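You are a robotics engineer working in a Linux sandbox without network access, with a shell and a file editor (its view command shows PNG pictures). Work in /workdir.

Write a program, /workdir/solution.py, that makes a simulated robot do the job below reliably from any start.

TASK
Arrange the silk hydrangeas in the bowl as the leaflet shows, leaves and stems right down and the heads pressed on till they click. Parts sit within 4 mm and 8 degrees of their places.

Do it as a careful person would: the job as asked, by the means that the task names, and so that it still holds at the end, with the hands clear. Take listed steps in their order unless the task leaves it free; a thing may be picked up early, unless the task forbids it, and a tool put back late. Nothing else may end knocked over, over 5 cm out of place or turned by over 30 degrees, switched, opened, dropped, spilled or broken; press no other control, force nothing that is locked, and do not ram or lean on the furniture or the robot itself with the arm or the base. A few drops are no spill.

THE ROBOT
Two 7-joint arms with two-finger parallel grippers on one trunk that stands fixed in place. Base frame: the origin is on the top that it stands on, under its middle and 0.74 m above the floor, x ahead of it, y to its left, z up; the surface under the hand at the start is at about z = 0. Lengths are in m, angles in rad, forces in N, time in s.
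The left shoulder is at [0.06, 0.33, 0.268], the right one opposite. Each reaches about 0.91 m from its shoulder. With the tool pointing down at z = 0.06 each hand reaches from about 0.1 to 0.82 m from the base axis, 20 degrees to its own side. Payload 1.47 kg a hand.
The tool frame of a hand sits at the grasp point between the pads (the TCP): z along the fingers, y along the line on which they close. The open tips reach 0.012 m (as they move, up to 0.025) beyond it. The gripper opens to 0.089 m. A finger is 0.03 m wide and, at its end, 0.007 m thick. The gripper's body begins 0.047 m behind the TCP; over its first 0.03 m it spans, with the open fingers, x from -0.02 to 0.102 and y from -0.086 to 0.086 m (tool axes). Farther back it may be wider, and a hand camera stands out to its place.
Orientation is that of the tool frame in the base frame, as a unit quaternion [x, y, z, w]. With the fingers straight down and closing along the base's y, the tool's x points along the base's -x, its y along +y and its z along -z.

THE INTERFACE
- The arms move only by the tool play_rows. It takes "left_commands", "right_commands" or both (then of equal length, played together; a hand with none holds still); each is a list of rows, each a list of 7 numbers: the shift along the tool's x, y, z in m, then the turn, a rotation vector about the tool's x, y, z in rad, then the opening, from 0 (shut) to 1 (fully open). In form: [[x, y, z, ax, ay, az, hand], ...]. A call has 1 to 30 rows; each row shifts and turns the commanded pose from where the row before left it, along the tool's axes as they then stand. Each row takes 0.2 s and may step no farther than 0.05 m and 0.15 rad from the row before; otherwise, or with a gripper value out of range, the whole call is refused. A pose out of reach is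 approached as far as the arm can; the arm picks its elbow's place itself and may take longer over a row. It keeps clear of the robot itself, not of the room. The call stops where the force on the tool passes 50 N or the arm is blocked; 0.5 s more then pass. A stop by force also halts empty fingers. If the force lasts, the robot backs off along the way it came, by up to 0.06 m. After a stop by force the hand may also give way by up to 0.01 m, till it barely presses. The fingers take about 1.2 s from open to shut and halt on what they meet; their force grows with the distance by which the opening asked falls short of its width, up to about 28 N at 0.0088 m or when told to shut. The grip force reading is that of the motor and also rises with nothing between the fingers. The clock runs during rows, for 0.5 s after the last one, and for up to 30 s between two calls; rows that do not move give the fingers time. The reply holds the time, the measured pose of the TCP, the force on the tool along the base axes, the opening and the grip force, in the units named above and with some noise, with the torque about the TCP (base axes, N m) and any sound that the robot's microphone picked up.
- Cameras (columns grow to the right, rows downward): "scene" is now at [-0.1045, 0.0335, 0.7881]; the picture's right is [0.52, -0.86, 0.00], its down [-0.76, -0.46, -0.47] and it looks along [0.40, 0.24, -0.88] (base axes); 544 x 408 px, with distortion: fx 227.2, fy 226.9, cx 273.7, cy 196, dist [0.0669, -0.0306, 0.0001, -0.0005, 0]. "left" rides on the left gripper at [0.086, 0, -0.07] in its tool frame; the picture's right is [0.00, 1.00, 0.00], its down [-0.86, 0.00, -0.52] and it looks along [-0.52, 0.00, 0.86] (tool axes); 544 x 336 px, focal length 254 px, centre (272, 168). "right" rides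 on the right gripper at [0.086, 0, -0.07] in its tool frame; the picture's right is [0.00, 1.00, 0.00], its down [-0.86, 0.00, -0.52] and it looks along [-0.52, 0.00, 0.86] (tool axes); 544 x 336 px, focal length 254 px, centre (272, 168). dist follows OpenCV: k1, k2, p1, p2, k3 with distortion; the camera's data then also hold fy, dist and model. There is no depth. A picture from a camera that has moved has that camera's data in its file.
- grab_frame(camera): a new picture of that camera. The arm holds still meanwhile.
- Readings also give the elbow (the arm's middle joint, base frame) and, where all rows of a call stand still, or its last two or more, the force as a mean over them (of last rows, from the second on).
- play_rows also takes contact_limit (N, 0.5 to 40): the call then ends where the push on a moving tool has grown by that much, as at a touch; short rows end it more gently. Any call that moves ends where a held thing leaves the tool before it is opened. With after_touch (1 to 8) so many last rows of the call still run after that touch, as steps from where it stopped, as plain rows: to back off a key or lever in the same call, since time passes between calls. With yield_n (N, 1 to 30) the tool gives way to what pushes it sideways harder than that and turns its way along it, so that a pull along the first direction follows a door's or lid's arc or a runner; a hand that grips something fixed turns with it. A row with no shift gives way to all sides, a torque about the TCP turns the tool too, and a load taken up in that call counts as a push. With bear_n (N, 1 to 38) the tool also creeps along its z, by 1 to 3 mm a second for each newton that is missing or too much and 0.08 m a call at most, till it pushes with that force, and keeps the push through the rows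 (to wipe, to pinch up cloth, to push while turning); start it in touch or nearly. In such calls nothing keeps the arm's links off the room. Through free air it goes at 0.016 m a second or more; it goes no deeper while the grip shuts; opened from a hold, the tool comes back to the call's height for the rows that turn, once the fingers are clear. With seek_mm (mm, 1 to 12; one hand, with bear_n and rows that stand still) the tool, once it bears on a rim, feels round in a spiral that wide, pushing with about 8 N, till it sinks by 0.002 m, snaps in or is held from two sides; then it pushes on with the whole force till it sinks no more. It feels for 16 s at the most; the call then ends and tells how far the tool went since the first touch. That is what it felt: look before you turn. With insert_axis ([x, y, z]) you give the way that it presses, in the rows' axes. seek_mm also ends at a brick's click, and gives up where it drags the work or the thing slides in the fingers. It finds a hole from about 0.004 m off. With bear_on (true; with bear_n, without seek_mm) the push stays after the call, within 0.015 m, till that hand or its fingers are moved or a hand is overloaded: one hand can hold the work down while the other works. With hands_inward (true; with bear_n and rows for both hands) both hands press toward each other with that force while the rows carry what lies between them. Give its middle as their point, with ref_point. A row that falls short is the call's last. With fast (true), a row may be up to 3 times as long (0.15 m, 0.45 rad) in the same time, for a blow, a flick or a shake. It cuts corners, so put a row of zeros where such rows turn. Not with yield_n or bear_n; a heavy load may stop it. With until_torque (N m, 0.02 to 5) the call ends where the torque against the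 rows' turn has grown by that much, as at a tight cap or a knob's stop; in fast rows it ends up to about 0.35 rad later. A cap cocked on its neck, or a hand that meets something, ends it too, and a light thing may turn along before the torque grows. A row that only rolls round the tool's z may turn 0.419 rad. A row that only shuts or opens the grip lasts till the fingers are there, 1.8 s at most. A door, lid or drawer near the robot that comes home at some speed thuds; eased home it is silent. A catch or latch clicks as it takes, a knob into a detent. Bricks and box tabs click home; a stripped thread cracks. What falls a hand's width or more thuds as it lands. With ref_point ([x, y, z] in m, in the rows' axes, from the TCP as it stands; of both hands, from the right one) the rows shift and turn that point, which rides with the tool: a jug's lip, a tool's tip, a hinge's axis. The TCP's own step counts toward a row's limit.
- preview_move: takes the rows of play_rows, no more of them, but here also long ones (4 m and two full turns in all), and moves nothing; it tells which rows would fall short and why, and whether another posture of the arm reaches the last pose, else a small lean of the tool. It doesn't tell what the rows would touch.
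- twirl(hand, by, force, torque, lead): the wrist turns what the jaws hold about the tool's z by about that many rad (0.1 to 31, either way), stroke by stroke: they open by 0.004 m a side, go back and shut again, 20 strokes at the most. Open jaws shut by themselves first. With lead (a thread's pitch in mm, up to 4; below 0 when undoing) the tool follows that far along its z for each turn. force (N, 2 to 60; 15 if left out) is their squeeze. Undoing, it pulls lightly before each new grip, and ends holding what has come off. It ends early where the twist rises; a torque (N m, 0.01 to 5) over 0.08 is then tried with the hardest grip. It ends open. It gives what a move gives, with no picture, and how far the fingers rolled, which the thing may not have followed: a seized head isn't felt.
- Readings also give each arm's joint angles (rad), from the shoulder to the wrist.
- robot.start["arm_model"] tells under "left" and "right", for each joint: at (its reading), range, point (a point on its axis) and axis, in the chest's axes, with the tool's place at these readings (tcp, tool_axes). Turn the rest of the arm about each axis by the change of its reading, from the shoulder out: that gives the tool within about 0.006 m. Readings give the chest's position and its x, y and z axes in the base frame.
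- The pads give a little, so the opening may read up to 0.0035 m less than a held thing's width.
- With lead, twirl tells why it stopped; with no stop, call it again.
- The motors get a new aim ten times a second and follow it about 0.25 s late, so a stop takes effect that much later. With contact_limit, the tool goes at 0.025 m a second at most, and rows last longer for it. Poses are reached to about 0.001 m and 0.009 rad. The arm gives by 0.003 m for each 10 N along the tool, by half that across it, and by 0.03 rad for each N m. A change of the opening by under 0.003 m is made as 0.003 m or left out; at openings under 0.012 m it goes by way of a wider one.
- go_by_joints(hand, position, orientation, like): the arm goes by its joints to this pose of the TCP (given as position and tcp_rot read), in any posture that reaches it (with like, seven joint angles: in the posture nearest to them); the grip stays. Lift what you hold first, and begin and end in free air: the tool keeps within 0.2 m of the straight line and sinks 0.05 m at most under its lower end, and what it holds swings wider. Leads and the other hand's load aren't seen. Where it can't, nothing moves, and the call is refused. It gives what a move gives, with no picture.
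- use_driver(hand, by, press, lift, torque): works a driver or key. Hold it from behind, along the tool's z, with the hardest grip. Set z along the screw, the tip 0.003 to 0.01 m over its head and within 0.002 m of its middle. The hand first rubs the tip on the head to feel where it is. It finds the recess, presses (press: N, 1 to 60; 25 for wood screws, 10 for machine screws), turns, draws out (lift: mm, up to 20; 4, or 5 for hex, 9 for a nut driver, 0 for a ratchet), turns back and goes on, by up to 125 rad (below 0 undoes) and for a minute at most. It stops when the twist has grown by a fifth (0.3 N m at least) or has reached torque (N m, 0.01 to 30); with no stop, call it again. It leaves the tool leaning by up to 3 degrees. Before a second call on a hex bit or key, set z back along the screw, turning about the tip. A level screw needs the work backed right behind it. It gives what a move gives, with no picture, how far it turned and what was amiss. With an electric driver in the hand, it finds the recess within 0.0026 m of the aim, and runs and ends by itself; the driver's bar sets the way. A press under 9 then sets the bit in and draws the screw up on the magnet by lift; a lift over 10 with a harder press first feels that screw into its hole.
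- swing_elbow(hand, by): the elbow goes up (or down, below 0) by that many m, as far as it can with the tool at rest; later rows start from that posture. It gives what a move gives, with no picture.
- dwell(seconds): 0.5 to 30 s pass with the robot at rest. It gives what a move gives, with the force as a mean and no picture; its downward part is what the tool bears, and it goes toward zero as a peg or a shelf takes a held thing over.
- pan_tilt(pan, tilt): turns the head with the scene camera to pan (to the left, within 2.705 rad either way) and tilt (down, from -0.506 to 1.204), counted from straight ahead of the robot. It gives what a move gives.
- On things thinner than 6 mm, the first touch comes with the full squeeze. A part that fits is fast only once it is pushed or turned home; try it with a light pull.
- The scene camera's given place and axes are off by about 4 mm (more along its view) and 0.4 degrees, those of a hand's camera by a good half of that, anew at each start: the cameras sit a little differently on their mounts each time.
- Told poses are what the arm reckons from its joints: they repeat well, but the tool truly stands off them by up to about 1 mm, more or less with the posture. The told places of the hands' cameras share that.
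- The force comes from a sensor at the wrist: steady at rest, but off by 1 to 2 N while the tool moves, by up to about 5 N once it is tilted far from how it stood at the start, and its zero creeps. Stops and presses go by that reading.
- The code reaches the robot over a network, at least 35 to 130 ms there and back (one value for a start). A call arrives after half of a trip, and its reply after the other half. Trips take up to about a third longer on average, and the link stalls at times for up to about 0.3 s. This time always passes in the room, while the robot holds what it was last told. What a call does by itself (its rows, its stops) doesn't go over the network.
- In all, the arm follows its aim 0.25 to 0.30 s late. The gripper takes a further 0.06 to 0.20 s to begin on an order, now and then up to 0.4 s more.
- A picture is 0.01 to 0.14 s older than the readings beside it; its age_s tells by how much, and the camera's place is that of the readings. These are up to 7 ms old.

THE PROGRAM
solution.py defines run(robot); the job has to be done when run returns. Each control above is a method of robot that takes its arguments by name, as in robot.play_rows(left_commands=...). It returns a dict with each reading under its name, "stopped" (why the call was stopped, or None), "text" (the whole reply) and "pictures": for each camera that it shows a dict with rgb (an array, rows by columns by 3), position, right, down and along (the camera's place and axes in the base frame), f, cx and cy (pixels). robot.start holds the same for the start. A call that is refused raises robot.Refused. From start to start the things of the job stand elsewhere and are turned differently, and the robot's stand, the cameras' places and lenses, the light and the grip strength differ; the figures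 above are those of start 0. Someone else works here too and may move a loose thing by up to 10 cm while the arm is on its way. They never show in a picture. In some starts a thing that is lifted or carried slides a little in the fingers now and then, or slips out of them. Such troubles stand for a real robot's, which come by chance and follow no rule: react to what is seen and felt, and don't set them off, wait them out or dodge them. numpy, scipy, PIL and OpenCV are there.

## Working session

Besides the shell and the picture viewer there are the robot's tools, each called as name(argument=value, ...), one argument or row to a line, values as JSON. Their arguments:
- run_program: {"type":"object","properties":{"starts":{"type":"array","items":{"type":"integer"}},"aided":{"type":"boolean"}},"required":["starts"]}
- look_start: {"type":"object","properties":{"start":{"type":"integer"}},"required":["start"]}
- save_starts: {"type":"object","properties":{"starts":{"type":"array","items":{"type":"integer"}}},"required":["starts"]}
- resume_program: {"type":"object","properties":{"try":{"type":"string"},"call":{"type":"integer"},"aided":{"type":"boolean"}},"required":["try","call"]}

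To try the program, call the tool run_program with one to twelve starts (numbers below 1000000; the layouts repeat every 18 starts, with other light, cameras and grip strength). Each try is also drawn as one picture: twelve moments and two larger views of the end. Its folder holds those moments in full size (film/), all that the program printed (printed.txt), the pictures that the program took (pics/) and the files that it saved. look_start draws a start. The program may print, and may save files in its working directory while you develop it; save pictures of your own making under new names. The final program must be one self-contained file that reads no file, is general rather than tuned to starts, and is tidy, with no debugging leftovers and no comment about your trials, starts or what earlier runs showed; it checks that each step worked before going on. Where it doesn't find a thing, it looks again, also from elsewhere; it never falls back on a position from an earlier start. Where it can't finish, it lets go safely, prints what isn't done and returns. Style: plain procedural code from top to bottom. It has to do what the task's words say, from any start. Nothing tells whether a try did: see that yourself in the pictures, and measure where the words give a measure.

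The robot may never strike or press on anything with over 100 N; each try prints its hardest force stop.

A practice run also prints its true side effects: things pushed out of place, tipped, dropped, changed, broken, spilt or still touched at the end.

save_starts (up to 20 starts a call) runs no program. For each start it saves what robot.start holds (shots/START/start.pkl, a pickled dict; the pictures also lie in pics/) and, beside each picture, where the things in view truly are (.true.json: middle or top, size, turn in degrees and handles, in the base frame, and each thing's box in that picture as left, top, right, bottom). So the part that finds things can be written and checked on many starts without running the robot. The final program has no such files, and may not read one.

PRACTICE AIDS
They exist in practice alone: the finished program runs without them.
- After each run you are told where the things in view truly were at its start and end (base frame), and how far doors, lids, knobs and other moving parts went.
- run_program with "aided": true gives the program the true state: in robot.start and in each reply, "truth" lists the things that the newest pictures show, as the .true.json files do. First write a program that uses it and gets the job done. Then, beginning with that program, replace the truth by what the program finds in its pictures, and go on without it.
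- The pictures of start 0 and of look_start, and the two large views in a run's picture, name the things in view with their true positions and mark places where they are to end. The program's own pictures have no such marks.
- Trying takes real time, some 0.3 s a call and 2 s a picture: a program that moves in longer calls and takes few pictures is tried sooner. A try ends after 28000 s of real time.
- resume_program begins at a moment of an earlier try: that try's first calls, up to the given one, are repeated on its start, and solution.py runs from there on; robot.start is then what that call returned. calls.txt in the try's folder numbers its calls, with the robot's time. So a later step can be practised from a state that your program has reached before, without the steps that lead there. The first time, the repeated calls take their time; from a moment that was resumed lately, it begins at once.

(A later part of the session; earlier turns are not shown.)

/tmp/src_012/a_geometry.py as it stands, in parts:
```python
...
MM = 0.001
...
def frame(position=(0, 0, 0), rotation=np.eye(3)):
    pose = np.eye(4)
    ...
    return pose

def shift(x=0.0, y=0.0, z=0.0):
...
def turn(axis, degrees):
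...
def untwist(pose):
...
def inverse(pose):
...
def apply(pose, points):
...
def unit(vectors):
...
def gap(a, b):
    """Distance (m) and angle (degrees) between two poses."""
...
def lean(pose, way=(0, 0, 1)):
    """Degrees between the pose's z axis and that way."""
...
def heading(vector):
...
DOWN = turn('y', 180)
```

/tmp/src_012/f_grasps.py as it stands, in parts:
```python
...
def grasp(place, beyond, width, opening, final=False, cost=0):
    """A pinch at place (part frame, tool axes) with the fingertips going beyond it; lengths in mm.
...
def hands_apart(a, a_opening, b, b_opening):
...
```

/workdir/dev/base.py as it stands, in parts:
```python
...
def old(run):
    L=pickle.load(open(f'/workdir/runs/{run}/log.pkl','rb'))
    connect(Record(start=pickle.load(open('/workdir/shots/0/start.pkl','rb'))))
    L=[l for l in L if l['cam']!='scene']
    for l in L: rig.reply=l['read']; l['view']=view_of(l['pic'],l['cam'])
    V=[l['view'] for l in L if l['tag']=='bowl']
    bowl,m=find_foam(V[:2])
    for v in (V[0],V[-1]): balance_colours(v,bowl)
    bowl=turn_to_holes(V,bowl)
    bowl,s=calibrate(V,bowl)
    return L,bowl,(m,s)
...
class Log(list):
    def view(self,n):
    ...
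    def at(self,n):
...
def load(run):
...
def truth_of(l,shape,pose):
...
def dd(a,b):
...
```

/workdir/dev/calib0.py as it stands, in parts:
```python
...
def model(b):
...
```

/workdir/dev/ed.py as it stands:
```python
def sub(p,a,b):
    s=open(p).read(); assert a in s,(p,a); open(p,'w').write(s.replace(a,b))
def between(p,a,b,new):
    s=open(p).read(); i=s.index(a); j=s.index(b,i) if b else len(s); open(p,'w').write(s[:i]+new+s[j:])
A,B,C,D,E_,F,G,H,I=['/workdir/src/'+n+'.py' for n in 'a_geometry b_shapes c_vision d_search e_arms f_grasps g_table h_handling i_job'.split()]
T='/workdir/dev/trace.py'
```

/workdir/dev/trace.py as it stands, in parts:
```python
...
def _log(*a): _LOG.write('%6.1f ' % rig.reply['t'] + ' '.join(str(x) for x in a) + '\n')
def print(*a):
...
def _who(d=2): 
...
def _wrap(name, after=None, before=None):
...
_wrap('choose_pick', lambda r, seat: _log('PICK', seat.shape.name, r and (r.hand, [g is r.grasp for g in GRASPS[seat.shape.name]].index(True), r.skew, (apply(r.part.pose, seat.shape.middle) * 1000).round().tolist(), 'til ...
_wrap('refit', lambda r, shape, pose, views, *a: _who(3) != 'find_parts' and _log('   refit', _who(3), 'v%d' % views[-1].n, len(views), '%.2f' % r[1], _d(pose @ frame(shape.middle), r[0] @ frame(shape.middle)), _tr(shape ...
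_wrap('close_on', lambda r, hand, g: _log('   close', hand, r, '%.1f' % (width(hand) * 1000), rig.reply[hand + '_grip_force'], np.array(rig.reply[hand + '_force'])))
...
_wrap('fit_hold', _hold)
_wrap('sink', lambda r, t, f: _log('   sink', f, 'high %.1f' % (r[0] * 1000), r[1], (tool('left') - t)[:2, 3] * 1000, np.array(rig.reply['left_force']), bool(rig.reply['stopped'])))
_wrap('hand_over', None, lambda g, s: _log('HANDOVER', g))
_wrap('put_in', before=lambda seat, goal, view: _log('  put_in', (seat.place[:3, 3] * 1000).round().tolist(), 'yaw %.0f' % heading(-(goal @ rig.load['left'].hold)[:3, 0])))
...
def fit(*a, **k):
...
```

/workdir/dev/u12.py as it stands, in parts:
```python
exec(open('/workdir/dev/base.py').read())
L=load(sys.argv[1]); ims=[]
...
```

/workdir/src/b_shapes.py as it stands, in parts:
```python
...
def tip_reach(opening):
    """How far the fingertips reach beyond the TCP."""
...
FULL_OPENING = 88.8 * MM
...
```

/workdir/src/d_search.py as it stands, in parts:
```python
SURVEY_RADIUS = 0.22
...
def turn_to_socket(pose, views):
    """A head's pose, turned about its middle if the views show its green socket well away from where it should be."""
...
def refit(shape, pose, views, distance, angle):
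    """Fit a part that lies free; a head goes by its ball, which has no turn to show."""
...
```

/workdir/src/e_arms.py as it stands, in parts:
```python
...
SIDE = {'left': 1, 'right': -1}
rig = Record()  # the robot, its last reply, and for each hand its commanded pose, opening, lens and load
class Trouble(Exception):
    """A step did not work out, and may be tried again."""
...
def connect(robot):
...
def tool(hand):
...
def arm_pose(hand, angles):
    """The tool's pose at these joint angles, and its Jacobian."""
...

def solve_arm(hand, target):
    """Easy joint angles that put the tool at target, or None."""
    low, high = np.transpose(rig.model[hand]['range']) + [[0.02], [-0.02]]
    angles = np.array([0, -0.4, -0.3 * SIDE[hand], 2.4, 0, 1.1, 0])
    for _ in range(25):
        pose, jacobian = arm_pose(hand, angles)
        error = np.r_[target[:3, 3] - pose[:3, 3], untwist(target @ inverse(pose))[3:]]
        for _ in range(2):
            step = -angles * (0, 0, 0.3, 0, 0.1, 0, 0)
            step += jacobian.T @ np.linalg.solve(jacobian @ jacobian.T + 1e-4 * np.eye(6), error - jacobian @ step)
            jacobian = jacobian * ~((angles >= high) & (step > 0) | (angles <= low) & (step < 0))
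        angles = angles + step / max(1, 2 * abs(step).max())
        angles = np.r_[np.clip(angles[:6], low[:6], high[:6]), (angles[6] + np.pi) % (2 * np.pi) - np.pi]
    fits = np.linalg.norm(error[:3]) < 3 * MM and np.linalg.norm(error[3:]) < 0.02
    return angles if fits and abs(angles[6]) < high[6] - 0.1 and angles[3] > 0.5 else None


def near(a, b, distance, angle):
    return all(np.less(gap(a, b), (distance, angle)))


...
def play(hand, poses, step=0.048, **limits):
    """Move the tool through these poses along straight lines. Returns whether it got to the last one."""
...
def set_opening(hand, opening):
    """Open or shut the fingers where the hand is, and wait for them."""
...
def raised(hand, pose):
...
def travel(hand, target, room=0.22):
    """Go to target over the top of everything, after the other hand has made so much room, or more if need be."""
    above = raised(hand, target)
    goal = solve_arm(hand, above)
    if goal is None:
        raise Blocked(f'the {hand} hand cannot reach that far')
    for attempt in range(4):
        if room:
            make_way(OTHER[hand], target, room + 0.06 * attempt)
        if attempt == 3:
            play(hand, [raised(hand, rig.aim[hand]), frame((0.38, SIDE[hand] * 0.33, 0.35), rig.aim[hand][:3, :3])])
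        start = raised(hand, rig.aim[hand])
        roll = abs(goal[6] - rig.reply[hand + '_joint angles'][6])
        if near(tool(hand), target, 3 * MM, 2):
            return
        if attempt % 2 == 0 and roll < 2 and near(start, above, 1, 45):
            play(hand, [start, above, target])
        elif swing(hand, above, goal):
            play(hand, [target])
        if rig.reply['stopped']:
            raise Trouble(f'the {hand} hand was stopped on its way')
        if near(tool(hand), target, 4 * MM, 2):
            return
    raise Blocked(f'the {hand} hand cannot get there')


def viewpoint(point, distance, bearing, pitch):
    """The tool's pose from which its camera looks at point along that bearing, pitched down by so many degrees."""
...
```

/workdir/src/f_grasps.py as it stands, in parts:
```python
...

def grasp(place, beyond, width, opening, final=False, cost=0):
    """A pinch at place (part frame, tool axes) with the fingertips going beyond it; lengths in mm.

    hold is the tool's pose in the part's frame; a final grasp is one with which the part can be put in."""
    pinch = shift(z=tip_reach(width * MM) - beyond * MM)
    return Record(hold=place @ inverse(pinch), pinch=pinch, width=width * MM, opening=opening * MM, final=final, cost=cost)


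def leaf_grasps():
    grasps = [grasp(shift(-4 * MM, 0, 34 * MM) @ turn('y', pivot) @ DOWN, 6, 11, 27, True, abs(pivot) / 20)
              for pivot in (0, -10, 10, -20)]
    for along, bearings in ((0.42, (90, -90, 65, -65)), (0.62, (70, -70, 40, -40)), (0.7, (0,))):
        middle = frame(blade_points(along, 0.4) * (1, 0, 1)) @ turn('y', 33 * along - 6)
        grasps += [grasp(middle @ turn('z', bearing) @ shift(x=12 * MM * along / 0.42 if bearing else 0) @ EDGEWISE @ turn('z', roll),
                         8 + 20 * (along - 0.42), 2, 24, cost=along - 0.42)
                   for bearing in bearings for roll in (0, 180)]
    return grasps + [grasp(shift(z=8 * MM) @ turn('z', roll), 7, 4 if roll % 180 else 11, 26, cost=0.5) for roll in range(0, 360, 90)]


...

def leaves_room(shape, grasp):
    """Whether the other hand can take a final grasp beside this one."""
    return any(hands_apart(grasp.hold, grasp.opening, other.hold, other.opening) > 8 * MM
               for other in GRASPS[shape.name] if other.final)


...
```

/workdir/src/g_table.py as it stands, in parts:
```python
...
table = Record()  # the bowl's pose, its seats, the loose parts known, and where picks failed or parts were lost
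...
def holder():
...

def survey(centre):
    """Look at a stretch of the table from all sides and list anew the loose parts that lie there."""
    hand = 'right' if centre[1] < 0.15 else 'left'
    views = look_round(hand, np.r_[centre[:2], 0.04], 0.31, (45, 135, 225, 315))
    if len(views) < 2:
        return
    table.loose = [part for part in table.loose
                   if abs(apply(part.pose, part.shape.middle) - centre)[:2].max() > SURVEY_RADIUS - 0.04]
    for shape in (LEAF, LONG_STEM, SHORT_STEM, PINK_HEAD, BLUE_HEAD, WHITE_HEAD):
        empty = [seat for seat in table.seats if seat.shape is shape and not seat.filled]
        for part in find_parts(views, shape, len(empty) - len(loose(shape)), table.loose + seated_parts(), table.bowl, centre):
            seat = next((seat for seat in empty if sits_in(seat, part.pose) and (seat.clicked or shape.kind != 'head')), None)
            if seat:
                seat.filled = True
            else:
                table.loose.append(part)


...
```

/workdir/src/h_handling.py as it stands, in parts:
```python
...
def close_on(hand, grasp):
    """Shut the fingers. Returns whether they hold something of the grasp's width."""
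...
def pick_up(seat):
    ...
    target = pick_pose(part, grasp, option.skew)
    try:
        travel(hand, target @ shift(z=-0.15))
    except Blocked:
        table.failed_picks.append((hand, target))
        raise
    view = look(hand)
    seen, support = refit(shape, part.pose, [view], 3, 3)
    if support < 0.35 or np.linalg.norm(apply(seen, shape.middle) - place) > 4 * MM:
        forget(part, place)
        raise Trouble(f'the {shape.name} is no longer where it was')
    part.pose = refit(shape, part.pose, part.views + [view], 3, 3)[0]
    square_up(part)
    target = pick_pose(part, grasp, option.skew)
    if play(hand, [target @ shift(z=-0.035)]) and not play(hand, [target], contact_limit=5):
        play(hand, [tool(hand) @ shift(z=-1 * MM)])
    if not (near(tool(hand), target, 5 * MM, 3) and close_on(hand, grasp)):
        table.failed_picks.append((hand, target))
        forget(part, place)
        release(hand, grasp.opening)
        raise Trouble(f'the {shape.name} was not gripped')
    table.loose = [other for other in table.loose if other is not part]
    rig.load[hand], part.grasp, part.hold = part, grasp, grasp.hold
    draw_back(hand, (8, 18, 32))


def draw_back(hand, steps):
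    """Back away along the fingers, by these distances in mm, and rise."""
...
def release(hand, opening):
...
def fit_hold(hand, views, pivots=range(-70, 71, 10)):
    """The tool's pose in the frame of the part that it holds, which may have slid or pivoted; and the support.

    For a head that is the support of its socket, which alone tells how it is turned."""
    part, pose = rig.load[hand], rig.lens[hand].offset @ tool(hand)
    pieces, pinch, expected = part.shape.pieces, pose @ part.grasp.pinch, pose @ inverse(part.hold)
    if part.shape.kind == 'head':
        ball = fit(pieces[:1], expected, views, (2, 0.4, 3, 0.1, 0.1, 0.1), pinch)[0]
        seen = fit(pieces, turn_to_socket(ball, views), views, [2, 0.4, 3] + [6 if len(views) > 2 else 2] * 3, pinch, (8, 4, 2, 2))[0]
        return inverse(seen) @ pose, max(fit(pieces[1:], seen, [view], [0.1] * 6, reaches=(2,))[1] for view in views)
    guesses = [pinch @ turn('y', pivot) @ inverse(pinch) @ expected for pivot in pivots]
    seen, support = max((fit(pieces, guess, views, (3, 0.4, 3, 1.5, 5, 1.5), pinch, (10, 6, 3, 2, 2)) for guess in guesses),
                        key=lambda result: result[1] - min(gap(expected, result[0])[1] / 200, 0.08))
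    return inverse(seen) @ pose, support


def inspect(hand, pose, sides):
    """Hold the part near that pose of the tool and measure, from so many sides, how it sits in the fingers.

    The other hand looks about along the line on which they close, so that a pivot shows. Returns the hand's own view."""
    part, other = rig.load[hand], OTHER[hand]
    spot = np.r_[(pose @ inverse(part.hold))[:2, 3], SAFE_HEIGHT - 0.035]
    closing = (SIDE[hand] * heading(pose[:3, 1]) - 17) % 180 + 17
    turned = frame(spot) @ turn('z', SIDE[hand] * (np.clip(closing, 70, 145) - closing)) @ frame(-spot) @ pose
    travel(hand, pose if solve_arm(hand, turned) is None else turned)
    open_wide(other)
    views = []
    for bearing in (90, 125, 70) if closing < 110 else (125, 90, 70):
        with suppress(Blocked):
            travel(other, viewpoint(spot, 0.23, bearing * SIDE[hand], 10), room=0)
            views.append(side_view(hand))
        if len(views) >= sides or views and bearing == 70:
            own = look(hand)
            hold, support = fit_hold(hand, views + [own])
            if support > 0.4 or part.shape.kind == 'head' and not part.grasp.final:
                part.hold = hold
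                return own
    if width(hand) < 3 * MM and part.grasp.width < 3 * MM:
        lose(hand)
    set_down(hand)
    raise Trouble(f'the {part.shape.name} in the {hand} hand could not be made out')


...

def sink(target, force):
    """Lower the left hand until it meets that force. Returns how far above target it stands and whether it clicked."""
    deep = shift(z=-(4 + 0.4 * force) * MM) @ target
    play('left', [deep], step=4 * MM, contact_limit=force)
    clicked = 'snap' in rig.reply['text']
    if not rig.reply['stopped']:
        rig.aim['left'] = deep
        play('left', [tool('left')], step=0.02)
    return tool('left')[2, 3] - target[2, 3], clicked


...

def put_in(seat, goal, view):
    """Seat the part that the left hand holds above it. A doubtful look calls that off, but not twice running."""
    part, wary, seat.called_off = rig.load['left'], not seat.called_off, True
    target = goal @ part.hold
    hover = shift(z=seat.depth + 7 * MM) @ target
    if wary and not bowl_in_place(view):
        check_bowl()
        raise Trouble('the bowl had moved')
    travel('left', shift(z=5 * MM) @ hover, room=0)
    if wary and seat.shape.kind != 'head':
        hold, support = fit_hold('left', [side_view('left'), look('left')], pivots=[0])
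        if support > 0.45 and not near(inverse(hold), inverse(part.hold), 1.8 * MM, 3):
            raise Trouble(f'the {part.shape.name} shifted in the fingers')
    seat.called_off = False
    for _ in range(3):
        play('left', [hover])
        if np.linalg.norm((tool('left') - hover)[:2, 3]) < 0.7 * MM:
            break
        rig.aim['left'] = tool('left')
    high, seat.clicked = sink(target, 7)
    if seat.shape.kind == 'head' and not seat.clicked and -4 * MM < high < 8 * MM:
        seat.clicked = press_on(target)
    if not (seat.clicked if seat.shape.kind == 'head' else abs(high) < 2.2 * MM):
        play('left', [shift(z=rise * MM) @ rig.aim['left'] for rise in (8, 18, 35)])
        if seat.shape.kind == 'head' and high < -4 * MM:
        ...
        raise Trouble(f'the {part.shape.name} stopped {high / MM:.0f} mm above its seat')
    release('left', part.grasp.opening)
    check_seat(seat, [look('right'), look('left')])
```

```bash
cd /workdir; head -12 runs/015_start13/out.txt | cut -c1-420; echo; tail -n +13 runs/015_start13/out.txt | sed 's/preview[^|]*|//' | cut -c1-200
```

```text
[0.38 0.33 0.35] [ 0.3  -0.51  0.24]
left 0.25 -0.114 0 [-0.74 -1.16  1.29  1.9   1.09  1.68 -2.73] left hand would fall short: row 1 (row 1: the arm would meet the robot's body; short by 0.101 m and 0.332 rad; another posture of the arm reaches the last pose)
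left 0.25 -0.114 45 [ 1.16  0.05  0.01  1.99 -0.    1.1  -1.19] left hand would fall short: row 1 (row 1: the arm would meet the robot's body; short by 0.176 m and 0.855 rad; another posture of the arm reaches the last pose)
left 0.25 -0.114 90 [ 1.15  0.05  0.01  1.99 -0.    1.1  -0.4 ] left hand would fall short: row 1 (row 1: the arm would meet the robot's body; short by 0.208 m and 1.344 rad; another posture of the arm reaches the last pose)
left 0.25 -0.114 135 [ 1.15  0.05  0.02  1.99 -0.    1.1   0.38] every row is in reach
left 0.25 -0.114 180 [ 1.14  0.05  0.02  1.99 -0.    1.1   1.17] every row is in reach
left 0.25 -0.114 225 [ 1.14  0.05  0.03  1.99 -0.    1.1   1.95] every row is in reach
left 0.25 -0.114 270 [ 1.12  0.05  0.05  1.99 -0.    1.1   2.74] every row is in reach
left 0.25 -0.114 315 [ 1.08  0.05  0.09  1.99 -0.    1.1  -2.76] every row is in reach
left 0.22 -0.13 0 [-0.74 -1.32  1.21  1.87  1.22  1.83 -2.71] left hand would fall short: row 1 (row 1: the arm would meet the robot's body; short by 0.119 m and 0.367 rad; another posture of the arm reaches the last pose)
left 0.22 -0.13 45 [ 1.23  0.06  0.01  1.98 -0.    1.1  -1.12] left hand would fall short: row 1 (row 1: the arm would meet the robot's body; short by 0.195 m and 0.908 rad; another posture of the arm reaches the last pose)
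left 0.22 -0.13 90 [ 1.22  0.06  0.01  1.98 -0.    1.1  -0.33] left hand would fall short: row 1 (row 1: the arm would meet the robot's body; short by 0.229 m and 1.431 rad; another posture of the arm reaches the last pose)

left 0.22 -0.13 135 [ 1.22  0.06  0.02  1.98 -0.    1.1   0.45] every row is in reach
left 0.22 -0.13 180 [ 1.21  0.06  0.03  1.98 -0.    1.1   1.24] every row is in reach
left 0.22 -0.13 225 [ 1.2   0.06  0.03  1.98 -0.    1.1   2.02] every row is in reach
left 0.22 -0.13 270 [ 1.18  0.06  0.06  1.98 -0.    1.1   2.81] every row is in reach
left 0.22 -0.13 315 None every row is in reach
left 0.3 -0.1 0 [-0.87 -1.16  1.31  1.86  1.1   1.68 -2.82] left hand would fall short: row 1 (row 1: the arm would meet the robot's body; short by 0.068 m and 0.227 rad; another posture of the arm re
left 0.3 -0.1 45 [ 1.06  0.08  0.    1.96 -0.    1.11 -1.29] left hand would fall short: row 1 (row 1: the arm would meet the robot's body; short by 0.159 m and 0.82 rad; another posture of the arm re
left 0.3 -0.1 90 [ 1.05  0.08  0.01  1.96 -0.    1.11 -0.51] left hand would fall short: row 1 (row 1: joint 7 at its end (1 is at the shoulder); short by 0.175 m and 1.204 rad; another posture of the
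left 0.3 -0.1 135 [ 1.05  0.08  0.01  1.96 -0.    1.11  0.28] every row is in reach
left 0.3 -0.1 180 [ 1.04  0.08  0.02  1.96 -0.    1.11  1.06] every row is in reach
left 0.3 -0.1 225 [ 1.04  0.08  0.03  1.96 -0.    1.11  1.85] every row is in reach
left 0.3 -0.1 270 [ 1.03  0.08  0.04  1.96 -0.    1.11  2.64] every row is in reach
left 0.3 -0.1 315 [ 1.    0.08  0.06  1.96 -0.01  1.11 -2.86] every row is in reach
left 0.24 0.28 0 None every row is in reach
left 0.24 0.28 45 [ 0.33 -1.11 -0.04  2.83 -0.04  1.43 -2.04] left hand would fall short: row 1 (row 1: the arm would meet the robot's body; short by 0.008 m and 0.087 rad; another posture of the arm 
left 0.24 0.28 90 [ 0.3  -1.11 -0.02  2.83 -0.02  1.42 -1.28] left hand would fall short: row 1 (row 1: the arm would meet the robot's body; short by 0.025 m and 0.401 rad; another posture of the arm 
left 0.24 0.28 135 [ 0.27 -1.11 -0.    2.83 -0.    1.42 -0.51] every row is in reach
left 0.24 0.28 180 [ 0.25 -1.11  0.01  2.83  0.01  1.42  0.26] every row is in reach
left 0.24 0.28 225 [ 0.23 -1.11  0.03  2.83  0.03  1.43  1.03] every row is in reach
left 0.24 0.28 270 [ 0.2  -1.11  0.05  2.83  0.05  1.43  1.79] every row is in reach
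left 0.24 0.28 315 [ 0.16 -1.12  0.08  2.83  0.07  1.43  2.54] every row is in reach
left 0.17 0.2 0 None left hand would fall short: row 1 (row 1: the arm would meet the robot's body; short by 0.033 m and 0.175 rad; another posture of the arm reaches the last pose)
left 0.17 0.2 45 [ 0.86 -1.2   0.01  2.85  0.01  1.49 -1.49] left hand would fall short: row 1 (row 1: the arm would meet the robot's body; short by 0.046 m and 0.401 rad; another posture of the arm r
left 0.17 0.2 90 [ 0.83 -1.2   0.03  2.85  0.03  1.49 -0.73] left hand would fall short: row 1 (row 1: the arm would meet the robot's body; short by 0.07 m and 0.803 rad; another posture of the arm re
left 0.17 0.2 135 [ 0.8  -1.2   0.05  2.85  0.05  1.49  0.03] every row is in reach
left 0.17 0.2 180 [ 0.76 -1.2   0.07  2.85  0.07  1.49  0.78] every row is in reach
left 0.17 0.2 225 [ 0.72 -1.2   0.1   2.85  0.1   1.49  1.53] every row is in reach
left 0.17 0.2 270 [ 0.64 -1.21  0.16  2.85  0.15  1.5   2.26] every row is in reach
left 0.17 0.2 315 None every row is in reach
left 0.2 0.0 0 [ 0.82 -0.39  0.32  2.42  0.14  1.1  -2.09] left hand would fall short: row 1 (row 1: the arm would meet the robot's body; short by 0.048 m and 0.192 rad; another posture of the arm rea
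left 0.2 0.0 45 [ 1.16 -0.37  0.01  2.42  0.    1.09 -1.19] left hand would fall short: row 1 (row 1: the arm would meet the robot's body; short by 0.13 m and 0.768 rad; another posture of the arm rea
left 0.2 0.0 90 [ 1.15 -0.37  0.02  2.42  0.01  1.09 -0.41] left hand would fall short: row 1 (row 1: the arm would meet the robot's body; short by 0.147 m and 1.169 rad; another posture of the arm re
left 0.2 0.0 135 [ 1.14 -0.37  0.03  2.42  0.01  1.09  0.37] every row is in reach
left 0.2 0.0 180 [ 1.12 -0.37  0.04  2.42  0.02  1.09  1.15] every row is in reach
left 0.2 0.0 225 [ 1.11 -0.37  0.06  2.42  0.02  1.09  1.94] every row is in reach
left 0.2 0.0 270 [ 1.07 -0.37  0.09  2.42  0.04  1.09  2.71] every row is in reach
left 0.2 0.0 315 None every row is in reach
left 0.17 0.45 0 [-0.85 -1.24  0.02  2.86  0.02  1.51  2.29] every row is in reach
left 0.17 0.45 45 [-0.5  -1.27 -0.22  2.86 -0.21  1.55 -2.92] every row is in reach
left 0.17 0.45 90 [-0.61 -1.25 -0.15  2.86 -0.14  1.53 -2.22] left hand would fall short: row 1 (row 1: the arm would meet the robot's body; short by 0.038 m and 0.436 rad; another posture of the arm 
left 0.17 0.45 135 [-0.68 -1.24 -0.1   2.86 -0.09  1.52 -1.49] every row is in reach
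left 0.17 0.45 180 [-0.72 -1.24 -0.07  2.86 -0.07  1.52 -0.74] every row is in reach
left 0.17 0.45 225 [-0.75 -1.24 -0.05  2.86 -0.05  1.52  0.02] every row is in reach
left 0.17 0.45 270 [-0.78 -1.24 -0.03  2.86 -0.03  1.52  0.78] every row is in reach
left 0.17 0.45 315 [-0.82 -1.24 -0.01  2.86 -0.01  1.51  1.54] every row is in reach
```

```bash
cd /workdir; cp -r src /tmp/src_013; cat > /tmp/e1.py <<'EOF'
exec(open('/workdir/dev/ed.py').read())
between(E_, 'def solve_arm(', 'def near(', '''def solve_arm(hand, target):
    """Easy joint angles that put the tool at target, or None. The wrist rolls freely at first, then keeps to its range."""
    low, high = np.transpose(rig.model[hand]['range']) + np.outer((1, -1), [0.02] * 6 + [0.12])
    angles = np.array([-np.radians(heading(target[:3, 3] - rig.model[hand]['point'][0])), -0.4, 0, 2.4, 0, 1.1, 0])
    angles[6] = -np.radians(heading((inverse(arm_pose(hand, angles)[0]) @ target)[:3, 0]))
    for count in range(26):
        pose, jacobian = arm_pose(hand, angles)
        error = np.r_[target[:3, 3] - pose[:3, 3], untwist(target @ inverse(pose))[3:]]
        for _ in range(2):
            step = -angles * (0, 0, 0.3, 0, 0.1, 0, 0)
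            step += jacobian.T @ np.linalg.solve(jacobian @ jacobian.T + 1e-4 * np.eye(6), error - jacobian @ step)
            free = ~((angles >= high) & (step > 0) | (angles <= low) & (step < 0))
            jacobian = jacobian * np.r_[free[:6], free[6] or count < 16]
        angles = angles + step / max(1, 2 * abs(step).max())
        if count < 16:
            angles = np.r_[np.clip(angles[:6], low[:6], high[:6]), (angles[6] + np.pi) % (2 * np.pi) - np.pi]
        else:
            angles = np.clip(angles, low, high)
    fits = np.linalg.norm(error[:3]) < 3 * MM and np.linalg.norm(error[3:]) < 0.02
    return angles if fits and angles[3] > 0.5 else None


''')
EOF
python3 /tmp/e1.py; cat > /tmp/t1.py <<'EOF'
exec(open('/workdir/dev/base.py').read())
np.set_printoptions(precision=2)
connect(Record(start=pickle.load(open('/workdir/shots/0/start.pkl','rb'))))
new=solve_arm
s=open('/tmp/src_013/e_arms.py').read(); exec(s[s.index('def solve_arm('):s.index('def near(')]); old=solve_arm
for x,y in ((0.25,-0.114),(0.24,0.28),(0.36,0.32)):
    for yaw in (0,270,280,290,300,330,345,10,20):
        T=shift(x,y,0.225)@turn('z',yaw)@DOWN
        print(x,y,yaw,new('left',T),old('left',T))
r=np.random.default_rng(0); cnt=np.zeros((2,2),int); q3=[]; t=time.time()
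for i in range(600):
    h=('left','right')[i%2]
    T=shift(r.uniform(.2,.5),SIDE[h]*r.uniform(-.15,.6),r.uniform(.05,.3))@turn('z',r.uniform(0,360))@turn('y',r.uniform(0,70))@turn('z',r.uniform(0,360))@DOWN
    a,b=new(h,T),old(h,T); cnt[int(a is not None),int(b is not None)]+=1
    if a is not None and b is not None: q3.append((abs(a[2]),abs(b[2]),abs(a-b).max()))
print(cnt,time.time()-t); q3=np.array(q3); print(np.percentile(q3,[50,90,97,99],axis=0))
EOF
python3 /tmp/t1.py
```

```text
0.25 -0.114 0 [ 1.17  0.05 -0.    1.99  0.    1.1  -1.98] [-0.74 -1.16  1.29  1.9   1.09  1.68 -2.73]
0.25 -0.114 270 [ 1.17  0.05 -0.    1.99  0.    1.1   2.74] [ 1.12  0.05  0.05  1.99 -0.    1.1   2.74]
0.25 -0.114 280 [ 1.17  0.05 -0.    1.99  0.    1.1   2.91] [ 1.11  0.05  0.05  1.99 -0.    1.1   2.91]
0.25 -0.114 290 [ 2.42  0.18 -1.32  1.99  0.2   1.12  2.93] None
0.25 -0.114 300 [ 0.08  0.11  1.13  1.99 -0.12  1.11 -2.93] None
0.25 -0.114 330 [ 1.17  0.05 -0.    1.99  0.    1.1  -2.5 ] None
0.25 -0.114 345 [ 1.17  0.05 -0.    1.99  0.    1.1  -2.24] None
0.25 -0.114 10 [ 1.17  0.05 -0.    1.99  0.    1.1  -1.8 ] [-0.76 -1.21  1.27  1.89  1.12  1.72 -2.57]
0.25 -0.114 20 [ 1.17  0.05 -0.    1.99  0.    1.1  -1.63] [ 1.16  0.05  0.    1.99 -0.    1.1  -1.63]
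0.24 0.28 0 [ 0.27 -1.11 -0.    2.83 -0.    1.42 -2.87] None
0.24 0.28 270 [ 0.27 -1.11 -0.    2.83 -0.    1.42  1.84] [ 0.2  -1.11  0.05  2.83  0.05  1.43  1.79]
0.24 0.28 280 [ 0.27 -1.11 -0.    2.83 -0.    1.42  2.02] [ 0.19 -1.11  0.06  2.83  0.05  1.43  1.95]
0.24 0.28 290 [ 0.27 -1.11 -0.    2.83 -0.    1.42  2.19] [ 0.18 -1.11  0.06  2.83  0.06  1.43  2.12]
0.24 0.28 300 [ 0.27 -1.11 -0.    2.83 -0.    1.42  2.36] [ 0.17 -1.11  0.07  2.83  0.06  1.43  2.29]
0.24 0.28 330 [ 0.27 -1.11 -0.    2.83 -0.    1.42  2.89] [ 0.14 -1.12  0.09  2.83  0.09  1.43  2.79]
0.24 0.28 345 [ 0.53 -1.13 -0.19  2.82 -0.17  1.44 -2.93] None
0.24 0.28 10 [ 0.27 -1.11 -0.    2.83 -0.    1.42 -2.7 ] None
0.24 0.28 20 [ 0.27 -1.11 -0.    2.83 -0.    1.42 -2.52] [ 0.35 -1.11 -0.06  2.83 -0.05  1.43 -2.46]
0.36 0.32 0 [ 0.38 -0.62 -0.3   2.58 -0.19  1.17 -2.93] None
0.36 0.32 270 [ 0.03 -0.59 -0.    2.58  0.    1.15  1.6 ] [ 0.02 -0.59  0.01  2.58  0.01  1.15  1.6 ]
0.36 0.32 280 [ 0.03 -0.59 -0.    2.58  0.    1.15  1.78] [ 0.01 -0.59  0.02  2.58  0.01  1.15  1.77]
0.36 0.32 290 [ 0.03 -0.59 -0.    2.58  0.    1.15  1.95] [ 0.01 -0.59  0.02  2.58  0.01  1.15  1.94]
0.36 0.32 300 [ 0.03 -0.59 -0.    2.58  0.    1.15  2.13] [ 0.01 -0.59  0.02  2.58  0.01  1.15  2.11]
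0.36 0.32 330 [ 0.03 -0.59 -0.    2.58  0.    1.15  2.65] [-0.   -0.59  0.03  2.58  0.02  1.15  2.63]
0.36 0.32 345 [ 0.03 -0.59 -0.    2.58  0.    1.15  2.91] [-0.01 -0.59  0.04  2.58  0.02  1.15  2.89]
0.36 0.32 10 [ 0.03 -0.59 -0.    2.58  0.    1.15 -2.93] None
0.36 0.32 20 [ 0.03 -0.59 -0.    2.58  0.    1.15 -2.76] [ 0.08 -0.59 -0.04  2.58 -0.03  1.15 -2.74]
[[ 33   8]
 [ 50 509]] 7.476900100708008
[[0.04 0.03 0.02]
 [0.9  0.27 2.19]
 [1.4  1.2  3.77]
 [1.63 1.61 5.08]]
```

```bash
cd /workdir; cat >> /tmp/t1.py <<'EOF'
def joints(hand,angles):
    model,pose,pts=rig.model[hand],frame(rig.reply['chest position']),[]
    for axis,point,angle in zip(np.array(model['axis']),np.array(model['point']),angles-model['at']):
        pts.append(apply(pose,point)); R=cv2.Rodrigues(axis*angle)[0]; pose=pose@frame(point-R@point,R)
    return np.array(pts)
def sw(h,q):
    P=joints(h,q); n=unit(np.cross(P[4]-P[0],(0,0,1))); return abs((P[3]-P[0])@n)
r=np.random.default_rng(0); S=[]
print('----')
for i in range(600):
    h=('left','right')[i%2]
    T=shift(r.uniform(.2,.5),SIDE[h]*r.uniform(-.15,.6),r.uniform(.05,.3))@turn('z',r.uniform(0,360))@turn('y',r.uniform(0,70))@turn('z',r.uniform(0,360))@DOWN
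    a,b=new(h,T),old(h,T)
    if a is not None and b is not None:
        S.append((sw(h,a),sw(h,b)))
        if abs(a[2])>0.9 and len(S)%4==0: print(h,a,b,'%.2f %.2f'%S[-1],'%.0f'%lean(T,(0,0,-1)))
    elif a is not None and i%4==0: print('  only new',a,'%.2f'%sw(h,a))
print(np.percentile(S,[50,90,97,99,100],axis=0))
EOF
python3 /tmp/t1.py | sed -n '/----/,$p'
```

```text
----
  only new [ 0.52  0.8  -0.11  1.53  0.51  1.74  2.93] 0.01
  only new [-0.98 -0.76  0.36  2.64 -0.37  1.11  2.93] 0.10
left [ 1.45 -1.23 -1.51  3.03  0.59 -0.74  2.23] [-0.03 -0.27  0.03  2.86  2.23  0.59  1.31] 0.28 0.00 57
  only new [-1.26 -0.66 -0.25  2.79  0.92  1.21  1.77] 0.06
right [ 0.99 -1.98 -1.57  2.12 -0.96  1.5  -1.15] [ 0.99 -1.78 -1.65  2.14 -0.81  1.36 -1.26] 0.23 0.24 57
right [-1.28 -2.    1.5   1.75  0.82  2.09  0.63] [ 0.81  0.7  -0.02  1.82 -0.39  1.73  1.86] 0.19 0.00 66
right [-1.17 -1.9   1.    1.83  1.97  2.48 -1.59] [ 1.07  0.32  0.05  1.92  0.33  1.05 -1.09] 0.17 0.00 19
  only new [ 0.37  1.2   0.42  0.8  -0.52  2.29 -2.93] 0.02
  only new [ 0.76  0.27 -0.35  2.38  0.26  1.61  2.93] 0.02
  only new [ 0.74  0.19 -0.01  1.79 -0.62  1.98 -2.19] 0.00
left [ 2.27  0.35 -1.46  2.34 -0.79  0.78  2.93] [-0.81 -0.86  1.58  2.4  -0.03  0.58  2.39] 0.09 0.21 51
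right [-1.1  -2.    1.17  1.77  1.13  1.48 -1.97] [ 1.19  0.45 -0.09  1.79 -0.94  1.32 -0.71] 0.17 0.01 55
right [-1.35 -1.65  1.02  1.9   1.42  2.24  1.9 ] [0.73 0.06 0.03 2.03 0.09 1.16 2.76] 0.20 0.00 8
  only new [ 0.73 -1.09 -0.24  3.05  0.23  0.63 -2.93] 0.09
right [-1.21 -2.    1.1   1.82  2.09  2.37 -2.92] [ 1.    0.49  0.07  1.89  0.3   0.92 -2.48] 0.17 0.01 17
right [-0.83 -1.85  1.38  1.88  1.33  1.37  0.01] [ 1.26  0.44 -0.08  1.93 -0.8   0.92  1.28] 0.20 0.01 37
right [-0.95 -2.    1.38  1.56  0.97  1.74 -1.49] [ 1.37  0.79 -0.1   1.6  -0.68  1.52 -0.42] 0.16 0.01 59
left [ 0.38  0.32 -1.63  2.61  0.96  1.67  2.87] [ 0.24 -0.53 -1.51  2.69  0.42  1.14 -2.89] 0.09 0.15 62
right [-0.56 -1.94  1.32  2.59  1.57  2.03  1.52] [ 0.99 -0.17  0.03  2.73  0.03  0.58  2.48] 0.26 0.00 1
  only new [ 0.89 -0.68  0.07  2.5  -0.3   1.6  -2.85] 0.02
right [ 0.71 -2.   -1.4   2.01 -0.97  2.14 -0.1 ] [-1.21  0.39 -0.01  2.12  0.29  1.48 -1.4 ] 0.21 0.00 50
  only new [-0.85 -0.84  0.01  2.73 -0.02  1.04  2.88] 0.00
right [ 0.06 -1.89 -1.14  3.14 -1.08  1.46 -1.17] [ 0.06 -1.89 -1.14  3.14 -1.08  1.46 -1.17] 0.29 0.29 25
  only new [ 0.1   0.27  0.89  1.86 -0.07  1.36 -2.93] 0.05
left [-1.01 -0.3   1.04  2.96  0.2  -0.36 -0.58] [-1.08 -0.34  1.05  2.96 -0.01 -0.36 -0.42] 0.08 0.09 43
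  only new [ 1.8   0.25 -1.15  2.32  0.25  1.05  2.93] 0.06
right [-0.94 -1.72  1.21  2.07  1.08  2.02 -1.88] [ 0.99  0.06  0.01  2.19 -0.2   1.27 -0.75] 0.23 0.00 24
right [ 0.17 -0.9  -1.18  2.98 -3.03  0.18  1.7 ] [ 0.17 -0.91 -1.21  2.98 -3.    0.18  1.64] 0.22 0.22 60
[[0.   0.  ]
 [0.17 0.07]
 [0.25 0.2 ]
 [0.27 0.25]
 [0.29 0.29]]
```

```bash
cd /workdir; cat > /tmp/e1.py <<'EOF'
exec(open('/workdir/dev/ed.py').read())
between(E_, 'def solve_arm(', 'def near(', '''def solve_arm(hand, target):
    """Easy joint angles that put the tool at target, or None. The wrist rolls freely at first, then keeps to its range."""
    model = rig.model[hand]
    low, high = np.transpose(model['range']) + np.outer((1, -1), [0.02] * 6 + [0.12])
    angles = np.array([model['axis'][0][2] * np.radians(heading(target[:3, 3] - model['point'][0])), -0.4, 0, 2.4, 0, 1.1, 0])
    pose, jacobian = arm_pose(hand, angles)
    angles[6] = jacobian[3:, 6] @ pose[:3, 2] * np.radians(heading(pose[:3, :3].T @ target[:3, 0]))
    for count in range(24):
        pose, jacobian = arm_pose(hand, angles)
        error = np.r_[target[:3, 3] - pose[:3, 3], untwist(target @ inverse(pose))[3:]]
        limited = (np.arange(7) < 6) | (count > 13)
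        for _ in range(2):
            step = -angles * (0, 0, 0.3, 0, 0.1, 0, 0)
            step += jacobian.T @ np.linalg.solve(jacobian @ jacobian.T + 1e-4 * np.eye(6), error - jacobian @ step)
            jacobian = jacobian * ~(limited & ((angles >= high) & (step > 0) | (angles <= low) & (step < 0)))
        angles = angles + step / max(1, 2 * abs(step).max())
        angles = np.where(limited, np.clip(angles, low, high), (angles + np.pi) % (2 * np.pi) - np.pi)
    fits = np.linalg.norm(error[:3]) < 3 * MM and np.linalg.norm(error[3:]) < 0.02
    return angles if fits and angles[3] > 0.5 and abs(angles[1] * angles[2]) < 0.7 else None


''')
EOF
python3 /tmp/e1.py; python3 /tmp/t1.py | sed -n '/^\[\[/,$p'
```

```text
[[ 34  19]
 [ 49 498]] 7.544180631637573
[[0.02 0.03 0.01]
 [0.14 0.25 0.15]
 [0.53 1.15 3.21]
 [1.04 1.58 5.11]]
----
  only new [ 0.52  0.8  -0.11  1.53  0.51  1.74  2.93] 0.01
  only new [-0.98 -0.76  0.36  2.64 -0.37  1.11  2.93] 0.10
  only new [-1.24 -0.67 -0.27  2.79  0.91  1.2   1.78] 0.06
  only new [ 0.37  1.2   0.42  0.8  -0.52  2.29 -2.93] 0.02
  only new [ 0.76  0.27 -0.35  2.38  0.26  1.61  2.93] 0.02
  only new [ 0.74  0.19 -0.01  1.79 -0.62  1.98 -2.19] 0.00
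  only new [ 0.73 -1.09 -0.24  3.05  0.23  0.63 -2.93] 0.09
  only new [ 0.88 -0.68  0.07  2.5  -0.3   1.6  -2.85] 0.02
right [ 0.85  0.27 -1.3   2.81  1.14  1.51  2.93] [ 1.07 -0.59 -1.71  2.9   0.52  0.88 -2.85] 0.08 0.17 67
  only new [-0.85 -0.84  0.01  2.73 -0.02  1.04  2.88] 0.00
  only new [ 0.1   0.27  0.89  1.86 -0.07  1.36 -2.93] 0.05
  only new [ 1.8   0.25 -1.15  2.32  0.25  1.05  2.93] 0.06
[[0.   0.  ]
 [0.03 0.06]
 [0.1  0.18]
 [0.16 0.24]
 [0.23 0.28]]
```

```bash
cd /workdir; cat > /tmp/e2.py <<'EOF'
exec(open('/workdir/dev/ed.py').read())
sub(E_, '''        if rig.reply['stopped']:
            raise Trouble(f'the {hand} hand was stopped on its way')
''', '''        if rig.reply['stopped'] or np.linalg.norm(rig.reply[hand + '_force']) > 12:
            play(hand, [between(tool(hand), start, min(1, 0.03 / (gap(tool(hand), start)[0] + MM)))])
            raise Trouble(f'the {hand} hand met something on its way')
''')
sub(F, '''def leaves_room(''', '''def kept_clear(pose, others, opening):
    """That pose of an open hand, drawn back until it is clear of the other hand at all these poses."""
    while min(hands_apart(pose, FULL_OPENING, other, opening) for other in others) < 20 * MM:
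        pose = pose @ shift(z=-10 * MM)
    return pose


def leaves_room(''')
sub(F, '''def grasp(place, beyond, width, opening, final=False, cost=0):
    """A pinch at place (part frame, tool axes) with the fingertips going beyond it; lengths in mm.

    hold is the tool's pose in the part's frame; a final grasp is one with which the part can be put in."""
    pinch = shift(z=tip_reach(width * MM) - beyond * MM)
    return Record(hold=place @ inverse(pinch), pinch=pinch, width=width * MM, opening=opening * MM, final=final, cost=cost)
''', '''def grasp(place, beyond, width, opening, final=False, cost=0, spare=4):
    """A pinch at place (part frame, tool axes) with the fingertips going beyond it; lengths in mm.

    hold is the tool's pose in the part's frame; a final grasp is one with which the part can be put in.
    It still holds if the fingers stop short by what it has to spare."""
    pinch = shift(z=tip_reach(width * MM) - beyond * MM)
    return Record(hold=place @ inverse(pinch), pinch=pinch, width=width * MM, opening=opening * MM,
                  final=final, cost=cost, spare=spare * MM)
''')
sub(F, "8 + 20 * (along - 0.42), 2, 24, cost=along - 0.42)", "8 + 20 * (along - 0.42), 2, 22, cost=along - 0.42, spare=14 if along < 0.5 else 10)")
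sub(H, '''    if support < 0.35 or np.linalg.norm(apply(seen''', '''    if support < 0.25 or np.linalg.norm(apply(seen''')
sub(H, '''    if not (near(tool(hand), target, 5 * MM, 3) and close_on(hand, grasp)):
''', '''    short = gap(tool(hand), target)[0]
    if not (short < grasp.spare + 1 * MM and close_on(hand, grasp)):
''')
sub(H, '''    rig.load[hand], part.grasp, part.hold = part, grasp, grasp.hold
    draw_back(hand, (8, 18, 32))
''', '''    rig.load[hand], part.grasp, part.hold = part, grasp, grasp.hold @ shift(z=-short if short > 2 * MM else 0)
    draw_back(hand, (8, 18, 32))
''')
sub(H, '''        seen = fit(pieces, turn_to_socket(ball, views), views, [2, 0.4, 3] + [6 if len(views) > 2 else 2] * 3, pinch, (8, 4, 2, 2))[0]
        return inverse(seen) @ pose, max(fit(pieces[1:], seen, [view], [0.1] * 6, reaches=(2,))[1] for view in views)
''', '''        for guess, angle in ((ball, 2), (ball, 8), (turn_to_socket(ball, views), 8)):
            seen = fit(pieces, guess, views, [2, 0.4, 3] + [angle] * 3, pinch, (8, 4, 2, 2))[0]
            support = sorted(fit(pieces[1:], seen, [view], [0.1] * 6, reaches=(2,))[1] for view in views)[1]
            if support > 0.35:
                break
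        return inverse(seen if support > 0.35 else ball) @ pose, support
''')
sub(H, '''    For a head that is the support of its socket, which alone tells how it is turned."""''',
 '''    For a head that is the support of its socket, which alone tells how it is turned, in all views but one."""''')
sub(H, '''            travel(other, viewpoint(spot, 0.23, bearing * SIDE[hand], 10), room=0)
''', '''            travel(other, kept_clear(viewpoint(spot, 0.23, bearing * SIDE[hand], 10), [tool(hand)], 0), room=0)
''')
sub(H, "            if support > 0.4 or part.shape.kind == 'head' and not part.grasp.final:", "            if support > 0.35 or part.shape.kind == 'head' and not part.grasp.final:")
sub(H, '''    travel('left', shift(z=5 * MM) @ hover, room=0)
''', '''    way = [between(tool('left'), raised('left', hover), share) for share in (0, 0.33, 0.67, 1)]
    way += [between(way[-1], target, share) for share in (0.33, 0.67, 1)]
    play('right', [kept_clear(rig.aim['right'], way, part.grasp.opening)])
    travel('left', shift(z=5 * MM) @ hover, room=0)
''')
between(H, 'def sink(', 'def put_in(', '''def line_up(target):
    """Bring the left hand exactly over target, at the height where it is."""
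    for _ in range(3):
        above = shift(z=tool('left')[2, 3] - target[2, 3]) @ target
        if gap(tool('left'), above)[0] < 0.6 * MM:
            break
        rig.aim['left'] = tool('left')
        play('left', [above])


def sink(target, force, slant=0):
    """Lower the left hand until it meets that force. Returns how far above target it stands and whether it clicked.

    A push bends the arm outward; a slant toward the shoulder makes up for that."""
    depth = tool('left')[2, 3] - target[2, 3] + (4 + 0.4 * force) * MM
    inward = unit((rig.model['left']['point'][0] - target[:3, 3]) * (1, 1, 0))
    deep = frame(slant * depth * inward) @ shift(z=-(4 + 0.4 * force) * MM) @ target
    play('left', [deep], step=4 * MM, contact_limit=force)
    clicked = 'snap' in rig.reply['text']
    if not rig.reply['stopped']:
        rig.aim['left'] = deep
        play('left', [tool('left')], step=0.02)
    return tool('left')[2, 3] - target[2, 3], clicked


def press_on(target):
    """Press the held head until it clicks; if it jams, let it right itself and grip it anew."""
    for force in (22, 30, 30):
        line_up(target)
        if sink(target, force, 0.35)[1]:
            return True
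        if force > 22:
            set_opening('left', rig.load['left'].grasp.opening)
            play('left', [shift(z=2 * MM) @ target])
            set_opening('left', 0)
    return False


''')
sub(H, '''    for _ in range(3):
        play('left', [hover])
        if np.linalg.norm((tool('left') - hover)[:2, 3]) < 0.7 * MM:
            break
        rig.aim['left'] = tool('left')
''', '''    play('left', [hover])
    line_up(target)
''')
sub(H, '''    release('left', part.grasp.opening)
    check_seat''', '''    line_up(target)
    release('left', part.grasp.opening)
    check_seat''')
sub(G, '''    table.loose = [part for part in table.loose
                   if abs(apply(part.pose, part.shape.middle) - centre)[:2].max() > SURVEY_RADIUS - 0.04]
''', '''    table.loose = [part for part in table.loose if still_there(part, views)
                   or abs(apply(part.pose, part.shape.middle) - centre)[:2].max() > SURVEY_RADIUS - 0.04]
''')
sub(G, '''def survey(centre):
    """Look at a stretch of the table from all sides and list anew the loose parts that lie there."""''', '''def still_there(part, views):
    seen, support = refit(part.shape, part.pose, views, 2, 2)
    return support > 0.3 and near(seen, part.pose, 3 * MM, 4)


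def survey(centre):
    """Look at a stretch of the table from all sides and list the loose parts that lie there."""''')
sub(T, "_who(3) != 'find_parts' and", "_who(3) not in ('find_parts', 'still_there') and")
sub(T, "_wrap('sink', lambda r, t, f: ", "_wrap('sink', lambda r, t, f, *a: ")
sub(T, "_wrap('hand_over', None", "_wrap('release', before=lambda h, o: _who(3) == 'put_in' and _log('   release', np.array(rig.reply['left_force'])))\n_wrap('hand_over', None")
EOF
python3 /tmp/e2.py; cat > dev/u6.py <<'EOF'
exec(open('/workdir/dev/base.py').read())
# heads: in-hand fits
for run in sys.argv[1:]:
    L=load(run)
    for n,l in enumerate(L):
        if l['who']=='inspect' and l['load'] and 'head' in l['load'][1] and l['hand']==l['load'][0]:
            v=L.at(n); h=holder(); p=rig.load[h]; views=[L.view(k) for k in (n-2,n-1,n) if L[k]['who']=='inspect' and (k==n or L[k]['hand']!=h)]
            p.hold=p.grasp.hold
            hold,s=fit_hold(h,views); seen=rig.lens[h].offset@tool(h)@inverse(hold)
            e,t=truth_of(l,p.shape,seen)
            print(run[4:],n,len(views),p.shape.name[:5],'%.2f'%s,dd(inverse(p.hold),inverse(hold)),e if t and np.linalg.norm(e)<20 else '',t and t['tilt'])
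EOF
python3 dev/u6.py 013_start6 013_start10 013_start12 013_start36 013_start4 013_start15
```

```text
start6 131 2 white 0.54 [ 1.   0.1  0.9 -0.   0.2 -0. ]  0
start6 136 3 white 0.62 [ 0.6  0.1  1.5  0.3 -0.2 -0. ]  0
start6 141 2 white 0.65 [ 0.8  0.1  1.2  0.2 -0.3 -0. ] [ 1.   0.2 -0.5] 1
start6 146 2 white 0.69 [ 0.2  0.2  0.9  0.4 -0.8 -0.1]  0
start6 151 2 blue  0.54 [ 0.3  0.   2.5  0.1 -0.5  0. ] [ 0.9  1.2 -1.1] 0
start6 156 2 blue  0.58 [ 0.1 -0.1  2.1 -0.   0.8  0.1]  0
start6 161 2 blue  0.65 [2.2 0.1 1.6 0.2 0.1 0. ]  0
start6 166 2 pink  0.69 [ 0.8  0.1  1.9  0.2 -0.4 -0. ] [-0.  -0.3 -0.5] 0
start10 113 2 white 0.69 [ 0.8  0.   1.2 -0.   0.2  0. ] [-0.6  0.8 -1. ] 1
start10 118 3 white 0.62 [ 0.1 -0.1  2.4 -0.1  0.1  0. ] [ 0.1  0.6 -1.2] 12
start10 125 3 white 0.69 [ 0.8 -0.1  0.7 -0.1  0.1  0. ]  122
start10 130 3 white 0.69 [-0.2 -0.2  0.7 -0.4  0.7  0.1]  122
start10 140 3 white 0.69 [-0.1 -0.   3.  -0.2  0.3 -0.1]  123
start10 156 3 white 0.00 [-0.7  1.3  1.4 -0.  -0.   0. ] [ 0.7 -0.1 -0.2] 127
start10 161 3 white 0.62 [-3.8  2.  -0.8 -0.5  3.1  0.1] [-1.2  0.2  1.6] 101
start10 168 3 white 0.64 [ 0.1 -0.   0.4 -0.8  0.5 -0. ] [-1.   0.2 -0.6] 3
start10 191 3 white 0.00 [-4.5 -0.   1.9  0.  -0.  -0. ] [ 0.4  1.  -0.8] 130
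start10 196 3 white 0.62 [-0.1  0.8 -1.7  0.3  0.   0.1]  2
start10 201 3 white 0.54 [-0.1  1.  -1.5  0.2 -0.1  0. ]  2
start12 123 2 white 0.69 [ 1.1  0.  -0.3 -0.1  0.2 -0.1]  0
start12 128 3 white 0.62 [ 0.1  0.  -0.1  0.   0.1  0. ]  0
start12 133 2 white 0.69 [ 1.   0.   1.8  0.2 -0.1 -0. ] [-0.2  0.1  0.1] 1
start12 138 2 white 0.69 [ 0.3  0.4  0.9  0.5 -0.8 -0. ]  2
start12 143 2 blue  0.69 [ 0.5  0.   0.6 -0.1 -0.7 -0.1]  0
start12 148 2 blue  0.69 [ 0.6 -0.   1.1  0.   0.3  0.1] [ 0.5  1.  -0.3] 2
start12 153 2 blue  0.69 [ 1.9 -0.   0.5 -0.1  0.2 -0. ]  0
start12 158 2 pink  0.69 [ 1.  -0.1  0.3 -0.1  0.5 -0.1] [-0.1  0.9  0.2] 2
start36 146 2 white 0.69 [-0.2  0.   0.6  0.   0.3  0. ]  0
start36 151 2 white 0.65 [-0.7  0.   1.6  0.3  0.1  0. ] [ 0.3 -0.3 -0.9] 0
start36 156 2 white 0.62 [ 0.7 -0.1  0.5  0.  -0.5 -0. ]  0
start36 161 2 blue  0.69 [-1.2  0.1  2.1  0.2 -0.1  0. ]  0
start36 166 2 blue  0.69 [ 0.8 -0.   0.1  0.   0.2  0.1] [ 0.9  0.1 -1. ] 1
start36 171 2 blue  0.69 [-0.  -0.1  0.4 -0.2  0.4  0.1]  0
start36 176 2 pink  0.69 [0.3 0.1 0.1 0.1 0.  0. ] [ 0.4 -0.3 -0.9] 1
start4 123 2 white 0.69 [ 0.7 -0.   0.6 -0.  -0.1  0. ]  0
start4 128 2 white 0.69 [ 1.3  0.   2.   0.1 -0.2 -0. ] [ 0.3 -0.8  0.2] 1
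start4 133 2 white 0.69 [ 0.8  0.6  0.4  0.7 -1.2 -0. ]  1
start4 138 2 blue  0.54 [-0.7 -0.1 -0.8  0.2  0.2  0. ]  0
start4 143 2 blue  0.69 [ 0.7 -0.   0.8  0.1  0.2  0.1] [ 0.4  0.1 -0.4] 0
start4 148 2 blue  0.69 [ 1.  -0.1  0.2  0.  -0.   0.1]  0
start4 153 2 pink  0.69 [ 0.6  0.1 -0.1  0.1  0.1 -0. ] [-0.1 -0.4  0.1] 1
start15 164 2 white 0.69 [ 0.8 -0.   0.6 -0.1 -0.1 -0. ]  0
start15 169 2 white 0.69 [ 1.3 -0.   2.   0.1 -0.3  0.1] [ 0.7 -0.1 -0.8] 1
start15 174 2 white 0.50 [-1.4 -0.7 -1.  -0.3  0.3 -0.1]  0
start15 179 2 blue  0.54 [-0.6 -0.   0.2 -0.1 -0.8  0. ] [ 0.7  1.4 -1.2] 1
start15 184 2 blue  0.69 [-0.1  0.1  0.7  0.2  0.1  0.1]  0
start15 189 2 blue  0.69 [-0.5 -0.  -0.2 -0.1  0.2  0. ]  0
start15 194 2 pink  0.69 [-0.2  0.1 -0.5  0.   0.4 -0.1] [ 0.3 -0.3 -1.4] 0
```

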